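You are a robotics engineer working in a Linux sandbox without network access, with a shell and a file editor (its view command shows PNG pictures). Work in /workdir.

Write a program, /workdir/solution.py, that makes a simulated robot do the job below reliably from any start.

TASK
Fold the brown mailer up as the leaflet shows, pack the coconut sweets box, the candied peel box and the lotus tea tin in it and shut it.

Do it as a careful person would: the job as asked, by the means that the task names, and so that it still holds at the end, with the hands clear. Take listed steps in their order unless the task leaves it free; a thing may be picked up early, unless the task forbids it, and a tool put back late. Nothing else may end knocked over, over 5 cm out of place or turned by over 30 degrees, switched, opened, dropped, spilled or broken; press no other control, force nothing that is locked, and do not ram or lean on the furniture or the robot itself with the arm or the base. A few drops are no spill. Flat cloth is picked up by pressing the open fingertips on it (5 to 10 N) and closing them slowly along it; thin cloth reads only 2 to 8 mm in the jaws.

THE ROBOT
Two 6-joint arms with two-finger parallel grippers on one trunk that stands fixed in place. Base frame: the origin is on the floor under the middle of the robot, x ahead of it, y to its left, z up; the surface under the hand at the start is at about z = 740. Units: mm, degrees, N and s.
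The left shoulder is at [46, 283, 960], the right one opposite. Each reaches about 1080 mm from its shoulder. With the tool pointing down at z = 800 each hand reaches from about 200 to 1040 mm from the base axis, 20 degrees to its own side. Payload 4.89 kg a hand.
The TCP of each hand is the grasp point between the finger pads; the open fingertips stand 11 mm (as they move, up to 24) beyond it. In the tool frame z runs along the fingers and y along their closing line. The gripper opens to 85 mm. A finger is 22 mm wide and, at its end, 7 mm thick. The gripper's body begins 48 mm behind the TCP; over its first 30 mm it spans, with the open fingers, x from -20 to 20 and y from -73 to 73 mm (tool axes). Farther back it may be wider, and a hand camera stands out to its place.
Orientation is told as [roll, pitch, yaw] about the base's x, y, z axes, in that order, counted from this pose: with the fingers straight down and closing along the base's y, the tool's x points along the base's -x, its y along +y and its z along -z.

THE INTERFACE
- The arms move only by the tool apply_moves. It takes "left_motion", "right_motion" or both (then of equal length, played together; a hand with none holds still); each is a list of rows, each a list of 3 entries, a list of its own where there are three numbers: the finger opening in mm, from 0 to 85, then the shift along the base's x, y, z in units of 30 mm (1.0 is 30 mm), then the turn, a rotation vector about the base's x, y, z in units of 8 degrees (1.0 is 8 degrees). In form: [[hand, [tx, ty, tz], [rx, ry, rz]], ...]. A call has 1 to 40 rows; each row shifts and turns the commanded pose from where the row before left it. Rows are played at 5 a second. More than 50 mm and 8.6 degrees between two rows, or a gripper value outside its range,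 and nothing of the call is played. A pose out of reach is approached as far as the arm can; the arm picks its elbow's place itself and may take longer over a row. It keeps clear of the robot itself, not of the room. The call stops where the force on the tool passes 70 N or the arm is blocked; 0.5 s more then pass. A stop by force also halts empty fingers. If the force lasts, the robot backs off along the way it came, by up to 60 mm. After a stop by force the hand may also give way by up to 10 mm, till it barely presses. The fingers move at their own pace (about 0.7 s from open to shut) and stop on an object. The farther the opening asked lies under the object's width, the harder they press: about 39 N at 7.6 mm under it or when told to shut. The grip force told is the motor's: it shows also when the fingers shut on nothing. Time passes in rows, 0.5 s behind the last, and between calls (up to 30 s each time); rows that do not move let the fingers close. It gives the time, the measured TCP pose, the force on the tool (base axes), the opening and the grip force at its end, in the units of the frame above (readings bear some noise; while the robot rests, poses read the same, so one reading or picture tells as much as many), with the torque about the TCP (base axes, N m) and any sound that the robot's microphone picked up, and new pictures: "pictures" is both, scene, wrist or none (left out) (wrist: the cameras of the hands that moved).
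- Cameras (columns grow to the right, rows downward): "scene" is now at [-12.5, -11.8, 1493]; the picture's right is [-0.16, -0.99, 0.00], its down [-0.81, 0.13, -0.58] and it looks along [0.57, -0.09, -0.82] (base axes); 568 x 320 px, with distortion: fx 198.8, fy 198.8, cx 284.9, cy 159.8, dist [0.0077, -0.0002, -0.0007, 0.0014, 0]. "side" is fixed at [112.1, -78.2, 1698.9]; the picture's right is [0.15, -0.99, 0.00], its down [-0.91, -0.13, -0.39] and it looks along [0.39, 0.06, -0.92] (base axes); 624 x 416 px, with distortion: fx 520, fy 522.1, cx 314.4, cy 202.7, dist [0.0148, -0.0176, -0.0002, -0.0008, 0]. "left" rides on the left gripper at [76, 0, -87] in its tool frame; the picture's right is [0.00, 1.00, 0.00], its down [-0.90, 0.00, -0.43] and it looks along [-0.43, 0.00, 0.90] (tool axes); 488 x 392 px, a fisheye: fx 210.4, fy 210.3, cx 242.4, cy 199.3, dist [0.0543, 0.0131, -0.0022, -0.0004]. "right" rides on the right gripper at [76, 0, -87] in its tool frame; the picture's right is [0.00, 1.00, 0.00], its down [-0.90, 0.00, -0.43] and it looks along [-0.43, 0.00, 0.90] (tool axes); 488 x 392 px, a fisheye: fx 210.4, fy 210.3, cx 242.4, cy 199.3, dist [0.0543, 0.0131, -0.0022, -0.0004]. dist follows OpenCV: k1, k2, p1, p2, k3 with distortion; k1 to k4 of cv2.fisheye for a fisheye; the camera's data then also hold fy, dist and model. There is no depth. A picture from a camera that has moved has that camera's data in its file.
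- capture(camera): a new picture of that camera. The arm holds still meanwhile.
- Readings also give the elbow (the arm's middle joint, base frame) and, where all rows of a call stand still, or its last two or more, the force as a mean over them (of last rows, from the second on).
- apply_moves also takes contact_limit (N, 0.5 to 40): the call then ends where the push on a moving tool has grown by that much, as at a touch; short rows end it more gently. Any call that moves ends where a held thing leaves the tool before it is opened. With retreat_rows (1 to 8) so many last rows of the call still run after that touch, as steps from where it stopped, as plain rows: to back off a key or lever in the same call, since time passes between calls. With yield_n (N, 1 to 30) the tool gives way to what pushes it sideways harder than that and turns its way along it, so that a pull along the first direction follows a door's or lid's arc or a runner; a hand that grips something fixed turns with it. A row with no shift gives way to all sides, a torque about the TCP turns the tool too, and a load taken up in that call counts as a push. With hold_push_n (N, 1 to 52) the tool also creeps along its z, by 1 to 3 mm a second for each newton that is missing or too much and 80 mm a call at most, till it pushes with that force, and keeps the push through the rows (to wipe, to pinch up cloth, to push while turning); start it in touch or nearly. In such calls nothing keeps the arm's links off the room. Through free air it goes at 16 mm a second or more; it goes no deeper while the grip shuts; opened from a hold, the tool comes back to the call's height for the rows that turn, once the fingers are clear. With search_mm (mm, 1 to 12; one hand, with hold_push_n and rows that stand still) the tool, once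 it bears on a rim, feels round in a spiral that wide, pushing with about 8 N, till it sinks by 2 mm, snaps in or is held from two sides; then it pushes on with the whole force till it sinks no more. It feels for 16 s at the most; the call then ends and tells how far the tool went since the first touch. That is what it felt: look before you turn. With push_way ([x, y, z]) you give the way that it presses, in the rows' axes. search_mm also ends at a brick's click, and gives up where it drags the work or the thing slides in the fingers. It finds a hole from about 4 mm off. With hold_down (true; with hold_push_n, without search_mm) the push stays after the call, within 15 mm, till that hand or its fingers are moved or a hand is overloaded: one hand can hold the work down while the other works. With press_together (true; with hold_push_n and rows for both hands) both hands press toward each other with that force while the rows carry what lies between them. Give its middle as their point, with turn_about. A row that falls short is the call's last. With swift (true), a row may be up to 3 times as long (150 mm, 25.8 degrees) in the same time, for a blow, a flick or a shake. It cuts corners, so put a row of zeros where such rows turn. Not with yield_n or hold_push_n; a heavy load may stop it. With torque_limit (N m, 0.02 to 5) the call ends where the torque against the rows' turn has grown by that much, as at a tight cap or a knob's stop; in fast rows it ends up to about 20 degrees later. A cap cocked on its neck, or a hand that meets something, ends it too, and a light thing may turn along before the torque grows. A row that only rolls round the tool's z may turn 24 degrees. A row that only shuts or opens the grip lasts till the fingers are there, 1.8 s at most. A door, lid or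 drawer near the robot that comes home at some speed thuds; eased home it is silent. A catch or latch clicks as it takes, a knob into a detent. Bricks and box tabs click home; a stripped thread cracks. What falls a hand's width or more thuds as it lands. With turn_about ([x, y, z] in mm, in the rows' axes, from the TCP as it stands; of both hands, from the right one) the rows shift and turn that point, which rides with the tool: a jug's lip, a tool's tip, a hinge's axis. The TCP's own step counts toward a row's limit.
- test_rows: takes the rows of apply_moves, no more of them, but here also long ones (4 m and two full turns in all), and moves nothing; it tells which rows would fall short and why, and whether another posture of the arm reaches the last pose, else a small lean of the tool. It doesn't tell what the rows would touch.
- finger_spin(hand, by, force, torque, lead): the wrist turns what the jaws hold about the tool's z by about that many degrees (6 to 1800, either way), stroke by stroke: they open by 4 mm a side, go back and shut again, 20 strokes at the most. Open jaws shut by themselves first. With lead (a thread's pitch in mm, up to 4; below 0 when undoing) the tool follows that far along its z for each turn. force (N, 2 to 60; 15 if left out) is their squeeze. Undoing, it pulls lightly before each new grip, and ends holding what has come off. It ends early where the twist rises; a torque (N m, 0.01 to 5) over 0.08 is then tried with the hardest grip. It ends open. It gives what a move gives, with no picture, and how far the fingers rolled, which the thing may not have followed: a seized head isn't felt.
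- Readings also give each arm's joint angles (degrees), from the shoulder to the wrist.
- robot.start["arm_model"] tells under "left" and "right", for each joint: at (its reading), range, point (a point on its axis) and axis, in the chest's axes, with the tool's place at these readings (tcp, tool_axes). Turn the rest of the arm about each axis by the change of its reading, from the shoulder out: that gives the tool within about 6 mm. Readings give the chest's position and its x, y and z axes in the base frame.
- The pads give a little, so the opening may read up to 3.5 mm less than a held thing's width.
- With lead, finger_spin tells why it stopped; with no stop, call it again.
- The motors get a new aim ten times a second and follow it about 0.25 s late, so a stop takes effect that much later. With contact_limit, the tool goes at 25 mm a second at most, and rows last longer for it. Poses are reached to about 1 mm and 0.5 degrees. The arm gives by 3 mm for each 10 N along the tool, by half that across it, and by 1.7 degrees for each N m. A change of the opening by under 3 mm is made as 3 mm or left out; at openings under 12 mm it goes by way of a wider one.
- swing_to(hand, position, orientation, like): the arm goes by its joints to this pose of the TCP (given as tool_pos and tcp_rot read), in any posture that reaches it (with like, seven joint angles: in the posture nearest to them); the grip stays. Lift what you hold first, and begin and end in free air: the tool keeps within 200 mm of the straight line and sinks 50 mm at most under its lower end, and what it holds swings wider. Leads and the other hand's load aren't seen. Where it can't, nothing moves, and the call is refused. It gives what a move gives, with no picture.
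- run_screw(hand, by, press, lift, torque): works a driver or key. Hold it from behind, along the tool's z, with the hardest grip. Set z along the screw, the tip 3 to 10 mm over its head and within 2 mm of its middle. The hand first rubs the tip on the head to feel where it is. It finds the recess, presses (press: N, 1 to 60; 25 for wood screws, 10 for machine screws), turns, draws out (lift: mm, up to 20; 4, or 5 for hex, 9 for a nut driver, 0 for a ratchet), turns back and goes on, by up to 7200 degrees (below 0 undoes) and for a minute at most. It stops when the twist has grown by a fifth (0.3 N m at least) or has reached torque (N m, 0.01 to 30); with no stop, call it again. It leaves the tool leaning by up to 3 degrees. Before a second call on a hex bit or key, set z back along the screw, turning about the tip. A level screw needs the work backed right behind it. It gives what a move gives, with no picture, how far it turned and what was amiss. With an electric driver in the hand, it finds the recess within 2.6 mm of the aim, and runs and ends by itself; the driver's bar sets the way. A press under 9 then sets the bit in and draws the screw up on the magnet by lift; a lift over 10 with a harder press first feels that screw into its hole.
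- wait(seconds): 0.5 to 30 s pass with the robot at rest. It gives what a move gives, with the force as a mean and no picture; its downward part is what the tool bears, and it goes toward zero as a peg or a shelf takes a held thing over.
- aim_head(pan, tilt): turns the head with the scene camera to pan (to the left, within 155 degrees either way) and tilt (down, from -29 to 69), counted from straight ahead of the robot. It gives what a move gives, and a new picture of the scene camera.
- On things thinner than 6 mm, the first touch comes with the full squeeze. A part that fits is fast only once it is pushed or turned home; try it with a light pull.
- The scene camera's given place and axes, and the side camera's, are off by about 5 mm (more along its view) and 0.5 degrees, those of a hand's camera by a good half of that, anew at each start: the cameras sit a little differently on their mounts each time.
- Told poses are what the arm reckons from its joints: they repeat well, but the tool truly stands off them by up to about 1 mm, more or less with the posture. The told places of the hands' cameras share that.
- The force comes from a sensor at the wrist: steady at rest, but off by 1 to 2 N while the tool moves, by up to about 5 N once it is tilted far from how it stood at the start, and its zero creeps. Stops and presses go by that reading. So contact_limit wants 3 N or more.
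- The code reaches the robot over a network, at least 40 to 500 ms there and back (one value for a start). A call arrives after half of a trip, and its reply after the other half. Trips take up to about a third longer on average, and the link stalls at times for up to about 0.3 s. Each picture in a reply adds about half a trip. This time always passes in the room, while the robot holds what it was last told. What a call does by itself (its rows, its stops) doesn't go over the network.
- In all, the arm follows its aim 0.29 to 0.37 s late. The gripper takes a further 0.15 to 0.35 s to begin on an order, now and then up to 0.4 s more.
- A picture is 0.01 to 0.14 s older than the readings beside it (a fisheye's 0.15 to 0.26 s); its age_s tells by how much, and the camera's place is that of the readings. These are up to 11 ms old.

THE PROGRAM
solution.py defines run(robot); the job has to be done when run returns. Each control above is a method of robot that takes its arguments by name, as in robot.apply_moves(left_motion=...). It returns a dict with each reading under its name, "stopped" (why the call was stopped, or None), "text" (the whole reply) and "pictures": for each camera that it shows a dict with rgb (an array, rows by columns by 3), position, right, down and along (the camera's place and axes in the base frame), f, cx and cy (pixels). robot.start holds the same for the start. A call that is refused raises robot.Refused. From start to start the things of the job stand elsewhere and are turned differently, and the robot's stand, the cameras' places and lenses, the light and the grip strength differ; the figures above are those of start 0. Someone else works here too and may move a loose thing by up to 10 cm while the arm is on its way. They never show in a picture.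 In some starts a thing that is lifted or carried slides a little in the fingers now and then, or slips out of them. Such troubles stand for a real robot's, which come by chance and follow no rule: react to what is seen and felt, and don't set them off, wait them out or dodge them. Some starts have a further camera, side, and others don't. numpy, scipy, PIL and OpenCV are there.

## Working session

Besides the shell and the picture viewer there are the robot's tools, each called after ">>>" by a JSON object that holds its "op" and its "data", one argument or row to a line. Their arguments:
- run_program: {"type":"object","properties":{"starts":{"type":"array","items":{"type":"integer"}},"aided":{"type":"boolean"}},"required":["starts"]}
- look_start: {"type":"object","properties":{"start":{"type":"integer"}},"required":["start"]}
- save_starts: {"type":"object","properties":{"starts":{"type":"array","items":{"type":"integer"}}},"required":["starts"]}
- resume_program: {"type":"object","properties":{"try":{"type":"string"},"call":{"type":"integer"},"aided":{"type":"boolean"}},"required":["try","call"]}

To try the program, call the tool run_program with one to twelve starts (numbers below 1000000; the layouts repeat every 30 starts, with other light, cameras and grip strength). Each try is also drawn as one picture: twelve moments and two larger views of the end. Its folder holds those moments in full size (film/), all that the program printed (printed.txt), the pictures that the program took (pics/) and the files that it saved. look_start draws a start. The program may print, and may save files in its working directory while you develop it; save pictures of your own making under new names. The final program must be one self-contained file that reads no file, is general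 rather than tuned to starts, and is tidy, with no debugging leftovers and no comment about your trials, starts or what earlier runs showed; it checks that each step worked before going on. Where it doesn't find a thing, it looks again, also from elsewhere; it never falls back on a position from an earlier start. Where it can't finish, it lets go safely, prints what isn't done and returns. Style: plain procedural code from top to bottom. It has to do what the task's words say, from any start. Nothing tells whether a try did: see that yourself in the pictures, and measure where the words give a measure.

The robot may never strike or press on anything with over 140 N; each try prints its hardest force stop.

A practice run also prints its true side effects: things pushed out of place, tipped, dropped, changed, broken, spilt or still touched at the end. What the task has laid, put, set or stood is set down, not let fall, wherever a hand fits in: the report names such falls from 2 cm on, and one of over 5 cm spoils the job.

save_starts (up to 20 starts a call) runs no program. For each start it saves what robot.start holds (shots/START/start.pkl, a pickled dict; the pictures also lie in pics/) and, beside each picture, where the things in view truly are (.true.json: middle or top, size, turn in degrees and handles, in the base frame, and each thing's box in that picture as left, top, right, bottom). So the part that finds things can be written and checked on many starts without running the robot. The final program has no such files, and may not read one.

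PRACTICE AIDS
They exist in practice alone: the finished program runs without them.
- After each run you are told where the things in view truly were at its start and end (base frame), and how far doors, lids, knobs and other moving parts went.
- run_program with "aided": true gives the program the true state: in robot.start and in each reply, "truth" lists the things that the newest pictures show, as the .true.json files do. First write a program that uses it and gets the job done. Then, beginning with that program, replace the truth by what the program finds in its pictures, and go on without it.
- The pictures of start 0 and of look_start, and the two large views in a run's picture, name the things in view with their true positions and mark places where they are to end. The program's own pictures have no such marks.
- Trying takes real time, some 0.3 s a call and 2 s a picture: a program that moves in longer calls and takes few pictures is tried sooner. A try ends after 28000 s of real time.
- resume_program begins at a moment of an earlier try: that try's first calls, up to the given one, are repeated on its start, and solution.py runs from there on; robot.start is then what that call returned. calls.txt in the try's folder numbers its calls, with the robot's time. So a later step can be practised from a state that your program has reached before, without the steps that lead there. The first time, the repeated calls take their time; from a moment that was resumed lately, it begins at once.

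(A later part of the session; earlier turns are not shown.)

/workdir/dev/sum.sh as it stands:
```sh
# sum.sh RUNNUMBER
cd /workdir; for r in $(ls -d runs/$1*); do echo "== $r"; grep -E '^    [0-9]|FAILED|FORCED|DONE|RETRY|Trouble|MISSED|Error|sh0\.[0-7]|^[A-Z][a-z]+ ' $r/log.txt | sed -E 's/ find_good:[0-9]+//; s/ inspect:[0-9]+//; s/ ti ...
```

```bash
cd /workdir && for r in runs/065*; do echo "== $r"; grep -E '^    [0-9]|FAILED|FORCED|DONE|RETRY|Trouble|Error|look.* carry_out|^[A-Z][a-z]+ ' $r/log.txt | sed -E 's/ tilt 0//; s/ (L|R)(BE|FE|IW|OW|WT)=(8[5-9]|9[0-5])//g; s/ (B|F)W=9.//g; s/ STOP stopped in/ STOP/; s/\{l: //; s/,r: //' | grep -v 'let_go.*STOP' | cut -c1-125 | head -26; done
```

```text
== runs/065_start77
FORCED lotu box moved by 3 -55
  look 248 carry_out sh0.81 moved(9.1,-32.5,-3.3) err(-0.1,0.0,0.4) 
    0 MOVED 290 pack:1235 coconut [-1.0, -1.0, -43.0]
FORCED coco dropped at v 132 -17
While trying to pack the coconut sweets box: it slipped out of the fingers.
RETRY is_packed ('coconut sweets box',) 322 box[0,0],-0
  look 372 carry_out sh0.87 moved(0.2,0.1,0.1) err(0.2,0.6,0.7) 
    0 MOVED 400 pack:1235 candied [-3.0, 0.0, -44.0]
FORCED cand dropped at v -125 16
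While trying to pack the candied peel box: it slipped out of the fingers.
RETRY is_packed ('candied peel box',) 432 box[0,-1],-0
  look 482 carry_out sh0.83 moved(-0.5,-0.3,0.2) err(-0.3,-0.2,0.5) 
DONE LLW=94 RLW=94 box[0,1],0 LID (91.5, 88.0) t 924.7
== runs/065_start78
FORCED lotu box moved by -27 25
  look 255 carry_out sh0.88 moved(-14.6,22.3,7.7) err(0.1,-1.2,0.3) 
    0 MOVED 285 pack:1235 coconut [1.0, -2.0, -44.0]
FORCED coco dropped at v 133 15
While trying to pack the coconut sweets box: it slipped out of the fingers.
RETRY is_packed ('coconut sweets box',) 317 box[0,0],-0
  look 343 carry_out sh0.97 moved(-0.5,0.4,-0.0) err(-0.2,-0.1,0.2) 
    0 MOVED 371 pack:1235 candied [-2.0, -1.0, -43.0]
FORCED cand dropped at v -136 37
While trying to pack the candied peel box: it slipped out of the fingers.
RETRY is_packed ('candied peel box',) 403 box[0,0],-0
  look 416 carry_out sh0.88 moved(0.2,-1.0,0.1) err(0.5,-0.9,0.3) 
DONE LLW=94 RLW=94 box[0,0],0 LID (91.4, 88.1) t 858.9
== runs/065_start79
    0 MOVED 287 pack:1235 lotus t [-3.0, 5.0, -44.0]
FORCED lotu dropped at v -134 28
While trying to pack the lotus tea tin: it slipped out of the fingers.
RETRY is_packed ('lotus tea tin',) 307 box[-1,0],0
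  look 318 carry_out sh0.89 moved(-0.4,-0.7,0.3) err(0.6,-0.8,-0.1) 
FORCED coco box moved by -4 36
  look 348 carry_out sh0.94 moved(-3.8,28.3,0.4) err(1.3,0.1,0.2) 
FORCED cand box moved by -47 -21
    0 MOVED 380 pack:1235 candied [-81.0, 16.0, -40.0]
    380 t632 pack:1235 [0,1,1][-1,1,0]} g60.0,17.2 box[-48,-21],-0 STOP row 7 (right hand): the held thing left the tool; the
While trying to pack the candied peel box: it slipped out of the fingers.
RETRY is_packed ('candied peel box',) 407 BW=89 box[-2,0],-0
    409 t667 nudge:1203<pack:1213 [0,0,0][0,1,1]} g85.2,0.0 L=5 TF=3 box[-97,-7],31 STOP row 2 (right hand): the force on the
    0 MOVED 422 pack:1235 brown m [-17.0, 117.0, 0.0]
    0 MOVED 422 pack:1235 coconut [-48.0, 87.0, 0.0]
    0 MOVED 422 pack:1235 lotus t [11.0, 159.0, 0.0]
  look 424 carry_out sh0.43 moved(-140.1,65.9,63.5) err(2.6,0.9,-0.5) 
RETRY is_packed ('candied peel box',) 444 box[-1,1],-0
While trying to pack the candied peel box: the hand has no room at the candied peel box.
RETRY is_packed ('candied peel box',) 490 box[-1,-1],0
    507 t804 pick_up:1103<move_aside:1163 [0,1,0][-1,1,3]} g60.0,84.8 box[-1,0],0 STOP row 6 (right hand): the force on the t
While trying to pack the candied peel box: the fingers came down on the candied peel box.
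RETRY is_packed ('candied peel box',) 534 box[-2,0],0
    536 t844 nudge:1203<pack:1213 [0,0,0][-1,0,5]} g85.2,0.0 L=88 LIW=84 LLW=-23 box[-99,39],3 STOP row 2 (right hand): the f
  look 564 carry_out sh0.17 moved(32.5,1.4,3.4) err(150.1,-33.6,4.1) 
FAILED L=48 LIW=84 LLW=-9 RLW=-9 box[-118,34],-1
== runs/065_start80
FORCED lotu box moved by 48 25
  look 255 carry_out sh0.88 moved(48.1,25.6,0.1) err(0.3,0.7,-0.2) 
    0 MOVED 284 pack:1235 coconut [-100.0, -27.0, -34.0]
    284 t547 pack:1235 [0,-1,-1][0,-1,1]} g1.4,60.5 box[0,-1],0 STOP row 10 (left hand): the held thing left the tool; the co
While trying to pack the coconut sweets box: it slipped out of the fingers.
RETRY is_packed ('coconut sweets box',) 303 box[-1,-1],0
  look 316 carry_out sh0.89 moved(-0.1,-0.1,0.1) err(0.4,0.7,-0.2) 
    0 MOVED 344 pack:1235 candied [-3.0, -1.0, -44.0]
FORCED cand dropped at v -124 22
While trying to pack the candied peel box: it slipped out of the fingers.
RETRY is_packed ('candied peel box',) 376 box[0,-1],1
  look 426 carry_out sh0.80 moved(-0.7,0.4,0.2) err(-0.7,0.6,0.3) 
DONE LLW=96 RLW=94 box[0,0],1 LID (91.4, 88.1) t 942.7
== runs/065_start81
FORCED lotu box moved by -34 -24
  look 255 carry_out sh0.88 moved(-10.3,-23.5,6.6) err(-0.5,-0.1,-0.1) 
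    0 MOVED 296 pack:1235 coconut [-83.0, -34.0, -16.0]
    296 t584 pack:1235 [0,0,0][0,0,0]} g0.0,60.1 box[1,0],0 STOP row 9 (left hand): the held thing left the tool; the command
While trying to pack the coconut sweets box: it slipped out of the fingers.
RETRY is_packed ('coconut sweets box',) 315 box[1,0],0
  look 328 carry_out sh0.90 moved(-0.3,0.1,-0.1) err(-1.1,0.2,-0.3) 
    0 MOVED 356 pack:1235 candied [-5.0, 0.0, -44.0]
FORCED cand dropped at v -131 13
While trying to pack the candied peel box: it slipped out of the fingers.
RETRY is_packed ('candied peel box',) 388 box[0,0],0
  look 414 carry_out sh0.89 moved(-0.1,-0.2,0.2) err(-0.5,-0.1,-0.1) 
DONE LLW=95 RLW=94 box[1,0],-0 LID (91.5, 88.0) t 960.0
== runs/065_start82
FORCED lotu box moved by -10 -84
    0 MOVED 246 pack:1235 brown m [13.0, 53.0, 0.0]
  look 248 carry_out sh0.53 moved(3.4,-32.0,-6.9) err(0.7,0.5,-0.1) 
    252 t490 nudge:1202<pack:1248 [2,2,1][-2,-3,-2]} g59.7,0.0 BW=89 box[3,-33],-7 right hand out of reach,approached as far 
    253 t491 nudge:1203<pack:1248 [1,1,2][-1,-2,-2]} g60.0,0.0 BW=89 box[3,-33],-7 STOP row 3 (right hand): the force on the 
    254 t492 nudge:1205<pack:1248 [1,0,2][-1,-2,-2]} g60.0,0.0 BW=89 box[3,-33],-7 right hand out of reach,approached as far 
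RETRY is_packed ('lotus tea tin',) 263 box[0,-1],0
    0 MOVED 300 pack:1235 coconut [-1.0, -2.0, -44.0]
FORCED coco dropped at v 144 1
While trying to pack the coconut sweets box: it slipped out of the fingers.
RETRY is_packed ('coconut sweets box',) 320 box[-1,-1],1
  look 346 carry_out sh0.77 moved(0.1,0.0,0.2) err(0.7,0.8,-0.3) 
    0 MOVED 374 pack:1235 candied [-4.0, -1.0, -44.0]
FORCED cand dropped at v -132 16
While trying to pack the candied peel box: it slipped out of the fingers.
RETRY is_packed ('candied peel box',) 406 box[0,-1],1
  look 456 carry_out sh0.85 moved(-0.4,-0.5,0.1) err(0.4,0.9,0.1) 
DONE LLW=94 RLW=94 box[1,-2],1 LID (91.4, 88.1) t 986.1
```

```bash
cd /workdir && wc -l src/*.py && cat src/p4_goods.py
```

```text
  188 src/p1_motion.py
  415 src/p2_vision.py
  406 src/p3_steps.py
  260 src/p4_goods.py
   60 src/p5_run.py
 1329 total


# ---------------------------------------------------------------- handling the goods

Grasp = namedtuple('Grasp', 'side place turn lean along width')
# the grip for packing (lean, shift along the good) and where the good is set down and pushed to
# (u, v, v), with v counted towards the tin's side
PACKING = {TIN: (20, 0, 20, 26, 51), COCONUT: (10, -8, 3, -30, -49), CANDIED: (10, -16, 3, 5, 5)}


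def grasp_pose(grasp, place, turn, z, gap, rows=1):
    """The hand's pose with the grasped good's middle at this place and its underside at z."""
    heading = rot('z', turn - S.frame.turn)
    point = to_frame((place.x, place.y, TABLE_Z + z + 3.5 + 11 * abs(cos_sin(grasp.lean)[1])), S.frame)
    pose = tip(point + heading @ [grasp.along, 0, 0], heading @ axes(-grasp.lean), grasp.width)
    return pose._replace(gap=gap, rows=rows)


def hand_points(pose):
    """Points on the outside of fingers, knuckles, body and camera, in the base frame."""
    half, reach = pose.gap / 2, finger_reach(pose.gap)
    profile = ((11, half, reach), (11, half + 8, reach), (8, half + 15, reach - 12), (11, half + 21, reach - 26),
               (14, half + 31, reach - 48), (18, 52 + half / 2, -50), (18, 66 + 0.4 * half, -68))
    fingers = [(x, y * s, z) for s in HAND for width, y, z in profile for x in (-width, 0, width)]
    body = [(x, y, z) for y in (-22, 22) for x, z in ((-56, -85), (-56, -120), (62, -94), (81, -85), (100, -113))]
    return to_base(np.array(fingers + body) @ pose.R.T + pose.p, S.frame)


def distance_to_block(points, frame, low, high):
    local = to_frame(points, frame)
    return np.linalg.norm(np.maximum(0, np.maximum(low - local, local - high)), axis=1).min()


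def clearance(points, but):
    """How far these points stay from all that stands on the table, but for one good."""
    foot, half = LEAFLET
    blocks = [(S.table, (-100, 360, 0), (500, 600, 35)), (S.table, (-100, 440, 0), (500, 600, 120)),    # next table
              (S.table, (foot, -half, 0), (600, half, 20)), (S.table, (foot + 37, -half, 0), (600, half, 90))]
    blocks += [(Frame(*cap[:2], S.table.turn), (-27, -29, 0), (27, 29, 136)) for cap in S.housings]
    for name, place in S.goods.items():
        if name != but and name not in S.packed:
            size = np.array(GOODS[name])
            blocks.append((place, size * [-0.5, -0.5, 0], size * [0.5, 0.5, 1]))
    if S.folds.get('back', 0) > 10:
        blocks += [(S.frame, (-52, -95, 0), (52, 95, 57)), (S.frame, (44, -128, 54), (58, 128, 200))]
    return min(distance_to_block(points, *block) for block in blocks)


def plan_grasp(name, packing):
    """The plainest grasp with room for the hand, and that room. For packing the grip is given."""
    place, (length, width, _) = S.goods[name], GOODS[name]
    side = LEFT if to_frame((place.x, place.y, 0), S.table)[1] > 0 else RIGHT
    if name == TIN:
        ways = [(turn, width) for turn in range(-135, 136, 15)]
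    else:
        ways = [(wrap(place.turn + k), length if k % 180 else width) for k in range(0, 360, 180 if packing else 90)]
    grips = [PACKING[name][:2]] if packing else [(lean, 0) for lean in range(-36, 37, 12)]
    grasps = [Grasp(side, place, turn, lean, along, across)
              for turn, across in ways if abs(turn) <= 140 for lean, along in grips]
    rooms = [clearance(np.vstack([hand_points(grasp_pose(g, place, g.turn, z, min(g.width + 20, 85)))
                                  for z in (0, 20, 40)]), name) for g in grasps]
    awkward = [abs(g.turn) / 60 + abs(g.lean) / 12 + 4 * (g.width > width) for g in grasps]
    best = np.argmax(np.minimum(rooms, 14) + 4 * np.minimum(rooms, 4) - awkward)
    return grasps[best], rooms[best]


def apart(a, b):
    return np.hypot(a.x - b.x, a.y - b.y)


def box_is_at(name, place, pictures):
    """Whether the box's top, not the bare table, shows along its whole length at this place."""
    length, _, height = GOODS[name]
    strip = grid(place, np.arange(3 - length / 2, length / 2 - 2), np.arange(-8., 9), height)
    covered = seen_from_above(pictures, lambda warmth, light: (warmth > 0.05) | (light > 0.25), strip)
    return np.mean(covered == 0) < 0.22


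def pick_up(name, packing):
    """Look at the good from above, grasp it and lift it a little. Gives the grasp."""
    for _ in range(4):
        grasp, room = plan_grasp(name, packing)
        require(room > 1 + 2 * packing, f'the hand has no room at the {name}')
        side, opening = grasp.side, min(grasp.width + 20, 85)
        move({side: [raised(side, 170), grasp_pose(grasp, grasp.place, grasp.turn, 150, opening)]})
        place, score = find_good(name, look(side), grasp.place, (-70, 70), (-70, 70))
        require(score > 0.62, f'the {name} is no longer there')
        S.goods[name] = place
        turned = 0 if name == TIN else wrap(place.turn - grasp.place.turn, 180)
        if apart(place, grasp.place) < 6 and abs(turned) < 8:
            break
    grasp = grasp._replace(place=place, turn=grasp.turn + turned)
    move({side: grasp_pose(grasp, place, grasp.turn, 32, opening)}, step=35)
    require(move({side: grasp_pose(grasp, place, grasp.turn, 0, opening)}, step=5, contact_limit=6),
            f'the fingers came down on the {name}')
    set_gap(side, 0)
    if not holding(grasp) or (name != TIN and not box_is_at(name, place, look(side))):
        set_gap(side, opening)
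        raise Trouble(f'the {name} does not sit right in the jaws')
    carry(grasp, [grasp_pose(grasp, place, grasp.turn, 34, 0)], step=15)
    return grasp


def holding(grasp):
    return abs(reading(grasp.side, 'finger_gap') - grasp.width) < 6


def carry(grasp, way, step):
    require(move({grasp.side: way}, step=step, carrying=True) and holding(grasp), 'it slipped out of the fingers')


def lower(grasp, on_floor):
    """Lower the good till it bears on something. False if that is well above the floor."""
    for _ in range(3):
        move({grasp.side: shifted(on_floor, dz=-2)}, step=4, carrying=True, contact_limit=4)
        height = here(grasp.side).p[2] - on_floor.p[2]
        if height < 3 or not holding(grasp):
            return True
    return height < 14


def good_points(name, place):
    length, width, _ = GOODS[name]
    return to_base([(a * length / 2, b * width / 2, 10) for a in (-1, 0, 1) for b in (-1, 0, 1)], place)


def room_from_folding(name, place):
    """How far a good at this place stays from where blank, flaps and fingers will sweep."""
    size = np.array(GOODS[name]) / 2
    room = min(distance_to_block(good_points(name, place), S.table, *block) for block in (
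        ((0, -240, 0), (185, 200, 30)), ((60, -195, 0), (185, 280, 30)), ((0, -188, 0), (350, 150, 30))))
    for share in np.linspace(0, 1, 5):
        blank = Frame(*(np.array(S.frame) * (1 - share) + np.array(on_table(*AT_EDGE)) * share))
        room = min(room, distance_to_block(np.vstack(mailer_faces(blank, {})), place, -size, size))
    return room


def parking_place(name, side):
    """A free place on this side where the good is out of the way and can be taken for packing."""
    def merit(place):
        grasp = Grasp(side, place, place.turn, *PACKING[name][:2], GOODS[name][1])
        hand = hand_points(grasp_pose(grasp, place, place.turn, 0, grasp.width + 20))
        room = clearance(np.vstack([hand, good_points(name, place)]), name)
        if S.folds.get('back', 0) < 10 and room > 0:
            room = min(room, room_from_folding(name, place))
        return min(room, 18) - apart(place, S.goods[name]) / 40

    lefts = (200, 230, 260) if side == LEFT else (-211, -228, -245, -262, -279)
    return max((on_table(depth, left) for depth in range(173, 361, 17) for left in lefts), key=merit)


def move_aside(name):
    """Lay a good, lengthwise to the robot, where it is out of the way and easy to take."""
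    grasp = pick_up(name, packing=False)
    goal = parking_place(name, grasp.side)
    turn = goal.turn + (0 if grasp.width == GOODS[name][1] else np.copysign(90, grasp.turn))
    turn = grasp.turn if name == TIN and abs(grasp.turn) < 30 else turn
    depth, left = to_frame((grasp.place.x, grasp.place.y, 0), S.table)[:2]
    in_the_open = on_table(min(depth, 330), grasp.side * np.clip(abs(left), 180, 235))
    carry(grasp, [grasp_pose(grasp, in_the_open, grasp.turn, 34, 0), grasp_pose(grasp, goal, turn, 34, 0)], step=25)
    require(lower(grasp, grasp_pose(grasp, goal, turn, 0, 0)), 'the place aside is not free')
    set_gap(grasp.side, min(grasp.width + 16, 85))
    move({grasp.side: raised(grasp.side, 170)})
    S.goods[name] = goal


def clear_work_place():
    for name in GOODS:
        if room_from_folding(name, S.goods[name]) < 8:
            move_aside(name)


def work_place_is_clear():
    pictures = look_over_table(290, 200)
    for name in GOODS:
        locate(name, pictures)
    inspect()
    return all(room_from_folding(name, place) > 4 for name, place in S.goods.items())


def in_the_way():
    """The packed goods that leave too little room for the last one."""
    return [name for name, (_, v) in S.packed.items()
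            if CANDIED not in S.packed and v / (PACKING[name][4] * S.tin_side) < 0.9]


def nudge(side, name, u, v):
    """Push a good along the mailer's floor towards its side wall with the shut fingers."""
    goal = PACKING[name][4] * S.tin_side
    way, R = np.sign(goal - v), axes(-PACKING[name][0])
    reach = way * (GOODS[name][1] / 2 + 7.5)
    start = v - reach - 8 * way
    move({side: [tip((u - 10, start, 85), R), tip((u, start, 62), R, rows=3), tip((u, start, 34), R)]}, step=20)
    if move({side: tip((u, start, 15), R)}, step=5, contact_limit=5):
        move({side: [tip((u, goal - reach, 15), R), tip((u, goal - reach - 6 * way, 15), R)]}, step=6)
    move({side: [shifted(here(side), dz=50), tip((u - 20, start, 95), R)]}, step=25)
    move({side: tip((-30, 150 * side, 110), axes(-10), 60)})


def pack(name):
    """Take a good from the table and lay it in its place in the mailer."""
    place_for_packing()
    for other in in_the_way():
        nudge(S.tin_side, other, *S.packed[other])
    if name in S.packed:
        return
    if plan_grasp(name, packing=True)[1] < 5:
        grasp, room = plan_grasp(name, packing=False)
        if room < 3:      # it lies right beside the mailer
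            place_for_packing(aside=-60 * grasp.side)
        move_aside(name)
        place_for_packing()
    move({s: [raised(s, 170), outlook(s)] for s in HAND})
    grasp = pick_up(name, packing=True)
    if name == TIN:
        S.tin_side = grasp.side
    side, u, (v, final_v) = grasp.side, PACKING[name][2], np.multiply(PACKING[name][3:], S.tin_side)

    def at(u, v, z, turn=0, gap=0):
        return grasp_pose(grasp, Frame(*to_base((u, v, 0), S.frame)[:2], 0), S.frame.turn + turn, z, gap)

    abreast = min(to_frame((grasp.place.x, grasp.place.y, 0), S.frame)[0], 200)
    to_the_wall = [at(abreast, 240 * side, 40, grasp.turn - S.frame.turn), at(-20, 240 * side, 40),
                   at(-15, 160 * side, 40)]
    over_the_wall = [at(-15, 130 * side, 84), at(u - 6, v, 84), at(u, v, 61)]      # room for a good that sags
    carry(grasp, to_the_wall + over_the_wall, step=22)
    seen, _ = find_mailer(look(-side), [{}])
    if seen.share > 0.55 and not stands_at(seen.frame, 8, 8, 8, 5):      # it has been moved meanwhile
        carry(grasp, over_the_wall[::-1], step=22)
        S.frame = seen.frame
        carry(grasp, over_the_wall, step=22)
    if not lower(grasp, at(u, v, CARD)):
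        back = (to_the_wall + over_the_wall)[::-1]
        carry(grasp, back + [grasp_pose(grasp, grasp.place, grasp.turn, 34, 0)], step=22)
        raise Trouble('its place in the mailer is not free')
    set_gap(side, grasp.width + 7)
    move({side: [at(u, v, 56, gap=grasp.width + 7), at(u - 12, v, 82, gap=grasp.width + 7)]}, step=25)
    if final_v != v:
        return nudge(side, name, u, v)
    move({side: tip((-30, 150 * side, 110), axes(-10), 60)})


def is_packed(name):
    """Whether the good lies in the mailer and there is room for the next; else it is found again."""
    inspect()
    S.packed.pop(name, None)
    for side in HAND:
        move({side: tip((45, 0, 235), axes(), 60)})
        pictures = look(side)
        move({side: outlook(side)})
        for good in [*S.packed, name]:
            place, score = find_good(good, pictures, S.frame, (-50, 51), (-87, 88), packed=True)
            if score > 0.61:
                S.packed[good] = to_frame((place.x, place.y, 0), S.frame)[:2]
        if name in S.packed:
            if name == TIN:
                S.tin_side = LEFT if S.packed[TIN][1] > 0 else RIGHT
            return not in_the_way()
    locate(name)
    return False
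```

```bash
cd /workdir && cat src/p1_motion.py src/p5_run.py && cat dev/e6.py && cat dev/mk.py
```

```text
"""Fold the brown mailer, pack the three goods in it and shut it.

Most poses are given in the mailer's frame: the origin lies on the table under the middle
of its base, u points to the lid, v to the left and z up. A side is +1 (left) or -1 (right).
"""
from collections import namedtuple
from contextlib import suppress
from types import SimpleNamespace

import cv2
import numpy as np
from scipy.spatial.transform import Rotation

LEFT, RIGHT = 1, -1
HAND = {LEFT: 'left', RIGHT: 'right'}
DOWN = np.diag([-1.0, 1.0, -1.0])       # tool axes with the fingers straight down
TABLE_Z = 740.0

Pose = namedtuple('Pose', 'p R gap rows', defaults=(1,))     # TCP, tool axes, opening, least rows
Frame = namedtuple('Frame', 'x y turn')                      # a place on the table, base frame
S = SimpleNamespace()                                        # what is known of robot and scene


class Trouble(Exception):
    """A step did not work out."""


def require(done, what):
    if not done:
        raise Trouble(what)


# ---------------------------------------------------------------- frames and poses

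def rot(axis, degrees):
    return Rotation.from_euler(axis, degrees, degrees=True).as_matrix()


def cos_sin(degrees):
    return np.cos(np.radians(degrees)), np.sin(np.radians(degrees))


def wrap(degrees, period=360):
    return (degrees + period / 2) % period - period / 2


def to_base(points, frame):
    return np.asarray(points, float) @ rot('z', frame.turn).T + [frame.x, frame.y, TABLE_Z]


def to_frame(points, frame):
    return (np.asarray(points, float) - [frame.x, frame.y, TABLE_Z]) @ rot('z', frame.turn)


def on_table(depth, left):
    """The frame that far behind the table's front edge and left of the work place's middle."""
    return Frame(*to_base((depth, left, 0), S.table)[:2], S.table.turn)


def axes(back=0, left=0, yaw=0):
    """Tool axes for a hand that is turned by yaw and leans back (+u) and to the left (+v)."""
    return rot('y', back) @ rot('x', -left) @ rot('z', yaw) @ DOWN


def finger_reach(gap):
    """How far the fingertips stand beyond the TCP at this opening."""
    return np.sqrt(57.5 ** 2 - (gap / 2 - 5.7) ** 2) - 33


def tip(point, R, gap=0, edge=(0, 0), rows=1):
    """The pose that puts a point of the fingertips' plane (tool x, y) at the given point."""
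    return Pose(np.asarray(point, float) - R @ [*edge, finger_reach(gap)], R, gap, rows)


def shifted(pose, du=0, dv=0, dz=0, gap=None, rows=1):
    return Pose(pose.p + [du, dv, dz], pose.R, pose.gap if gap is None else gap, rows)


def here(side):
    """The pose that this hand was last sent to."""
    aim = S.aim[side]
    return Pose(to_frame(aim.p, S.frame), rot('z', -S.frame.turn) @ aim.R, aim.gap)


def raised(side, z):
    return shifted(here(side), dz=max(0, z - here(side).p[2]))


# ---------------------------------------------------------------- moving

def reading(side, name):
    return np.array(S.reply[f'{HAND[side]}_{name}'], float)


def measured_pose(side, gap):
    return Pose(reading(side, 'tool_pos'), rot('xyz', reading(side, 'tcp_rot')) @ DOWN, gap)


def turn_between(a, b):
    return Rotation.from_matrix(b.R @ a.R.T).as_rotvec(degrees=True)


def subdivide(start, goal, step, turn):
    """Even rows from one set of poses to the next, for all moving hands together."""
    count = max(max(goal[s].rows, np.linalg.norm(goal[s].p - start[s].p) / step,
                    np.linalg.norm(turn_between(start[s], goal[s])) / turn) for s in goal)
    count = int(np.ceil(count - 1e-6))
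    return [{s: Pose(start[s].p + (goal[s].p - start[s].p) * k / count,
                     Rotation.from_rotvec(turn_between(start[s], goal[s]) * k / count,
                                          degrees=True).as_matrix() @ start[s].R, goal[s].gap)
             for s in goal} for k in range(1, count + 1)]


def move(ways, step=45, turn=8.4, carrying=False, **options):
    """Send the hands through their poses ({side: pose or poses}), step mm a row at most.

    Returns False where a touch (with contact_limit) or the loss of a carried thing ended it.
    """
    ways = {s: [way] if isinstance(way, Pose) else way for s, way in ways.items()}
    path, last = [], dict(S.aim)
    for i in range(max(map(len, ways.values()))):
        goal = {s: way[i] if i < len(way) else way[-1]._replace(rows=1) for s, way in ways.items()}
        goal = {s: w._replace(p=to_base(w.p, S.frame), R=rot('z', S.frame.turn) @ w.R)
                for s, w in goal.items()}
        path += subdivide(last, goal, step, turn)
        last = goal
    while path:
        path[:1] = subdivide(S.aim, path[0], 49, 8.5)
        rows = {f'{HAND[s]}_motion': [] for s in ways}
        for poses in path[:40]:
            for s, pose in poses.items():
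                rows[f'{HAND[s]}_motion'].append([float(pose.gap), ((pose.p - S.aim[s].p) / 30).tolist(),
                                                  (turn_between(S.aim[s], pose) / 8).tolist()])
                S.aim[s] = pose
        S.reply = S.robot.apply_moves(**rows, **options)
        S.clicked |= 'click' in S.reply['text']
        why = S.reply['stopped']
        for s in ways:
            if why or f'{HAND[s]} hand out of reach' in S.reply['text']:
                S.aim[s] = measured_pose(s, S.aim[s].gap)
        if not why:
            path = path[40:]
        elif 'left the tool' in why and not carrying:      # two fingertips lifted off the card
            path = path[min(int(why.split('row ')[1].split()[0]), len(path)) - 1:]
        elif 'left the tool' in why or 'contact_limit' in options:
            return False
        else:
            raise Trouble(f'a move was stopped ({why})')
    return True


def wait(seconds):
    S.reply = S.robot.wait(seconds=seconds)


def set_gap(side, gap):
    """Open or shut the fingers on the spot; returns the opening that they reach."""
    move({side: shifted(here(side), gap=gap, rows=2)})
    return float(reading(side, 'finger_gap'))


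def press(touching, force):
    """Lower the hands from just above these touching poses till each presses with that force."""
    move({s: shifted(pose, dz=8) for s, pose in touching.items()}, step=25)
    unloaded = {s: reading(s, 'contact_force')[2] for s in touching}
    move({s: shifted(pose, dz=-force / 2.3) for s, pose in touching.items()}, step=6)
    for _ in range(4):
        missing = {s: force + unloaded[s] - reading(s, 'contact_force')[2] for s in touching}
        if max(map(abs, missing.values())) < 1.5:
            return
        move({s: shifted(here(s), dz=np.clip(-missing[s] / 2.6, -2, 3)) for s in touching})
    require(max(missing.values()) < force / 2, 'the fingers found nothing to press on')


def let_go():
    """Set down a good that is held, open the fingers that pinch card and draw both hands back."""
    wait(1)
    for side in HAND:
        S.aim[side] = measured_pose(side, S.aim[side].gap)
        gap = float(reading(side, 'finger_gap'))
        if gap > here(side).gap + 15:
            above_table = here(side).p[2] - finger_reach(gap)
            move({side: shifted(here(side), dz=-above_table)}, step=5, carrying=True, contact_limit=6)
        if gap > here(side).gap + 1.5:
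            set_gap(side, min(gap + 12, 85))
    move({s: shifted(here(s), *(-60 * here(s).R[:, 2])) for s in HAND}, step=12)
    move({s: raised(s, 230) for s in HAND}, step=25)
    S.holder = None


# ---------------------------------------------------------------- the job

# what is to be done, the action, the check that it has worked, and their argument
STEPS = [('clear the work place', clear_work_place, work_place_is_clear),
         ('fold up the back wall', fold_back_wall, back_wall_stands),
         ('fold up the front wall', fold_front_wall, front_wall_stands),
         ('fold in the right ears', fold_ears, ears_are_in, RIGHT),
         ('fold in the left ears', fold_ears, ears_are_in, LEFT),
         ('raise the left side wall', raise_side_wall, side_wall_is_raised, LEFT),
         ('lock the left side wall', lock_side_wall, side_wall_is_locked, LEFT),
         ('raise the right side wall', raise_side_wall, side_wall_is_raised, RIGHT),
         ('lock the right side wall', lock_side_wall, side_wall_is_locked, RIGHT),
         ('place the mailer for packing', place_for_packing, stands_for_packing),
         (f'pack the {TIN}', pack, is_packed, TIN),
         (f'pack the {COCONUT}', pack, is_packed, COCONUT),
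         (f'pack the {CANDIED}', pack, is_packed, CANDIED),
         ('place the mailer for shutting', place_for_packing, stands_for_packing),
         ('fold the left wing', fold_wing, wing_is_folded, LEFT),
         ('fold the right wing', fold_wing, wing_is_folded, RIGHT),
         ('crease the tuck flap', crease_tuck_flap, tuck_flap_is_creased),
         ('shut the lid', shut_lid, lid_is_shut)]


def carry_out(what, action, has_worked, *arguments):
    """Do a step and check it; where it has not worked, do it again."""
    for _ in range(7):
        try:
            action(*arguments)
        except Trouble as trouble:
            print(f'While trying to {what}: {trouble}.')
            let_go()
        if has_worked(*arguments):
            return
    raise Trouble(f'could not {what}')


def begin(robot):
    S.robot, S.reply = robot, robot.start
    S.aim = {s: measured_pose(s, min(85.0, float(reading(s, 'finger_gap')))) for s in HAND}
    S.mount = {s: np.zeros(6) for s in HAND}
    S.table, S.frame = Frame(370, 0, 0), Frame(0, 0, 0)      # until they are seen
    S.folds, S.goods, S.packed, S.housings = {}, {}, {}, []
    S.holder, S.tin_side, S.clicked = None, None, False


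def run(robot):
    begin(robot)
    to_do = list(STEPS)
    try:
        survey()
        while to_do:
            carry_out(*to_do[0])
            to_do.pop(0)
        print('The mailer is folded, packed and shut.')
    except (Trouble, robot.Refused) as trouble:
        print(f'Giving up: {trouble}. Not done: {", ".join(step[0] for step in to_do)}.')
        with suppress(Trouble, robot.Refused):
            let_go()

_carry, _dropped = carry, set()
def carry(grasp, way, step):
    f = sys._getframe(1)
    if f.f_code.co_name == 'pack' and f.f_locals['name'] not in _dropped:
        name = f.f_locals['name']; _dropped.add(name); at = f.f_locals['at']
        rng = np.random.default_rng(int(abs(S.table.x * 1000 + S.table.y * 77)) + len(name))
        kind = (len(name) + int(abs(S.table.x * 1000))) % 2
        if kind:
            du, dv = rng.uniform(35, 95) * np.array(cos_sin(rng.uniform(0, 360)))
            dv = min(dv, 25) if grasp.side == RIGHT else max(dv, -60)
            print('FORCED', name[:4], 'box moved by', round(du), round(dv))
            _carry(grasp, way[:1], step); S.frame = Frame(S.frame.x - du, S.frame.y - dv, S.frame.turn)
            return _carry(grasp, way[1:], step)
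        v, turn = rng.uniform(124, 145) * grasp.side, rng.uniform(-40, 40)
        _carry(grasp, way[:3] + [at(-15, v, 44, turn)], step)
        set_gap(grasp.side, grasp.width + 6); set_gap(grasp.side, 0)
        print('FORCED', name[:4], 'dropped at v', round(v), round(turn))
        raise Trouble('it slipped out of the fingers')
    return _carry(grasp, way, step)
"""mk.py [final] [from RUN STAGE] [to STAGE] [exp FILE]"""
import sys,glob
a=sys.argv[1:]; s=''.join(open(f).read() for f in sorted(glob.glob('/workdir/src/p*.py')))
if 'final' not in a:
    res='None'
    if 'from' in a:
        i=a.index('from'); d=glob.glob(f'/workdir/runs/{a[i+1]}*')[0]; res=open(f'{d}/state{a[i+2]}.txt').read(); print('resume',d.split('/')[-1],'call',eval(res)[1])
    s+=open('/workdir/dev/debug.py').read()+f"_RESUME = {res}\n_LAST = {a[a.index('to')+1] if 'to' in a else 99}\n"
    if 'exp' in a: s+=open(a[a.index('exp')+1]).read()
compile(s,'solution','exec'); open('/workdir/solution.py','w').write(s)
```

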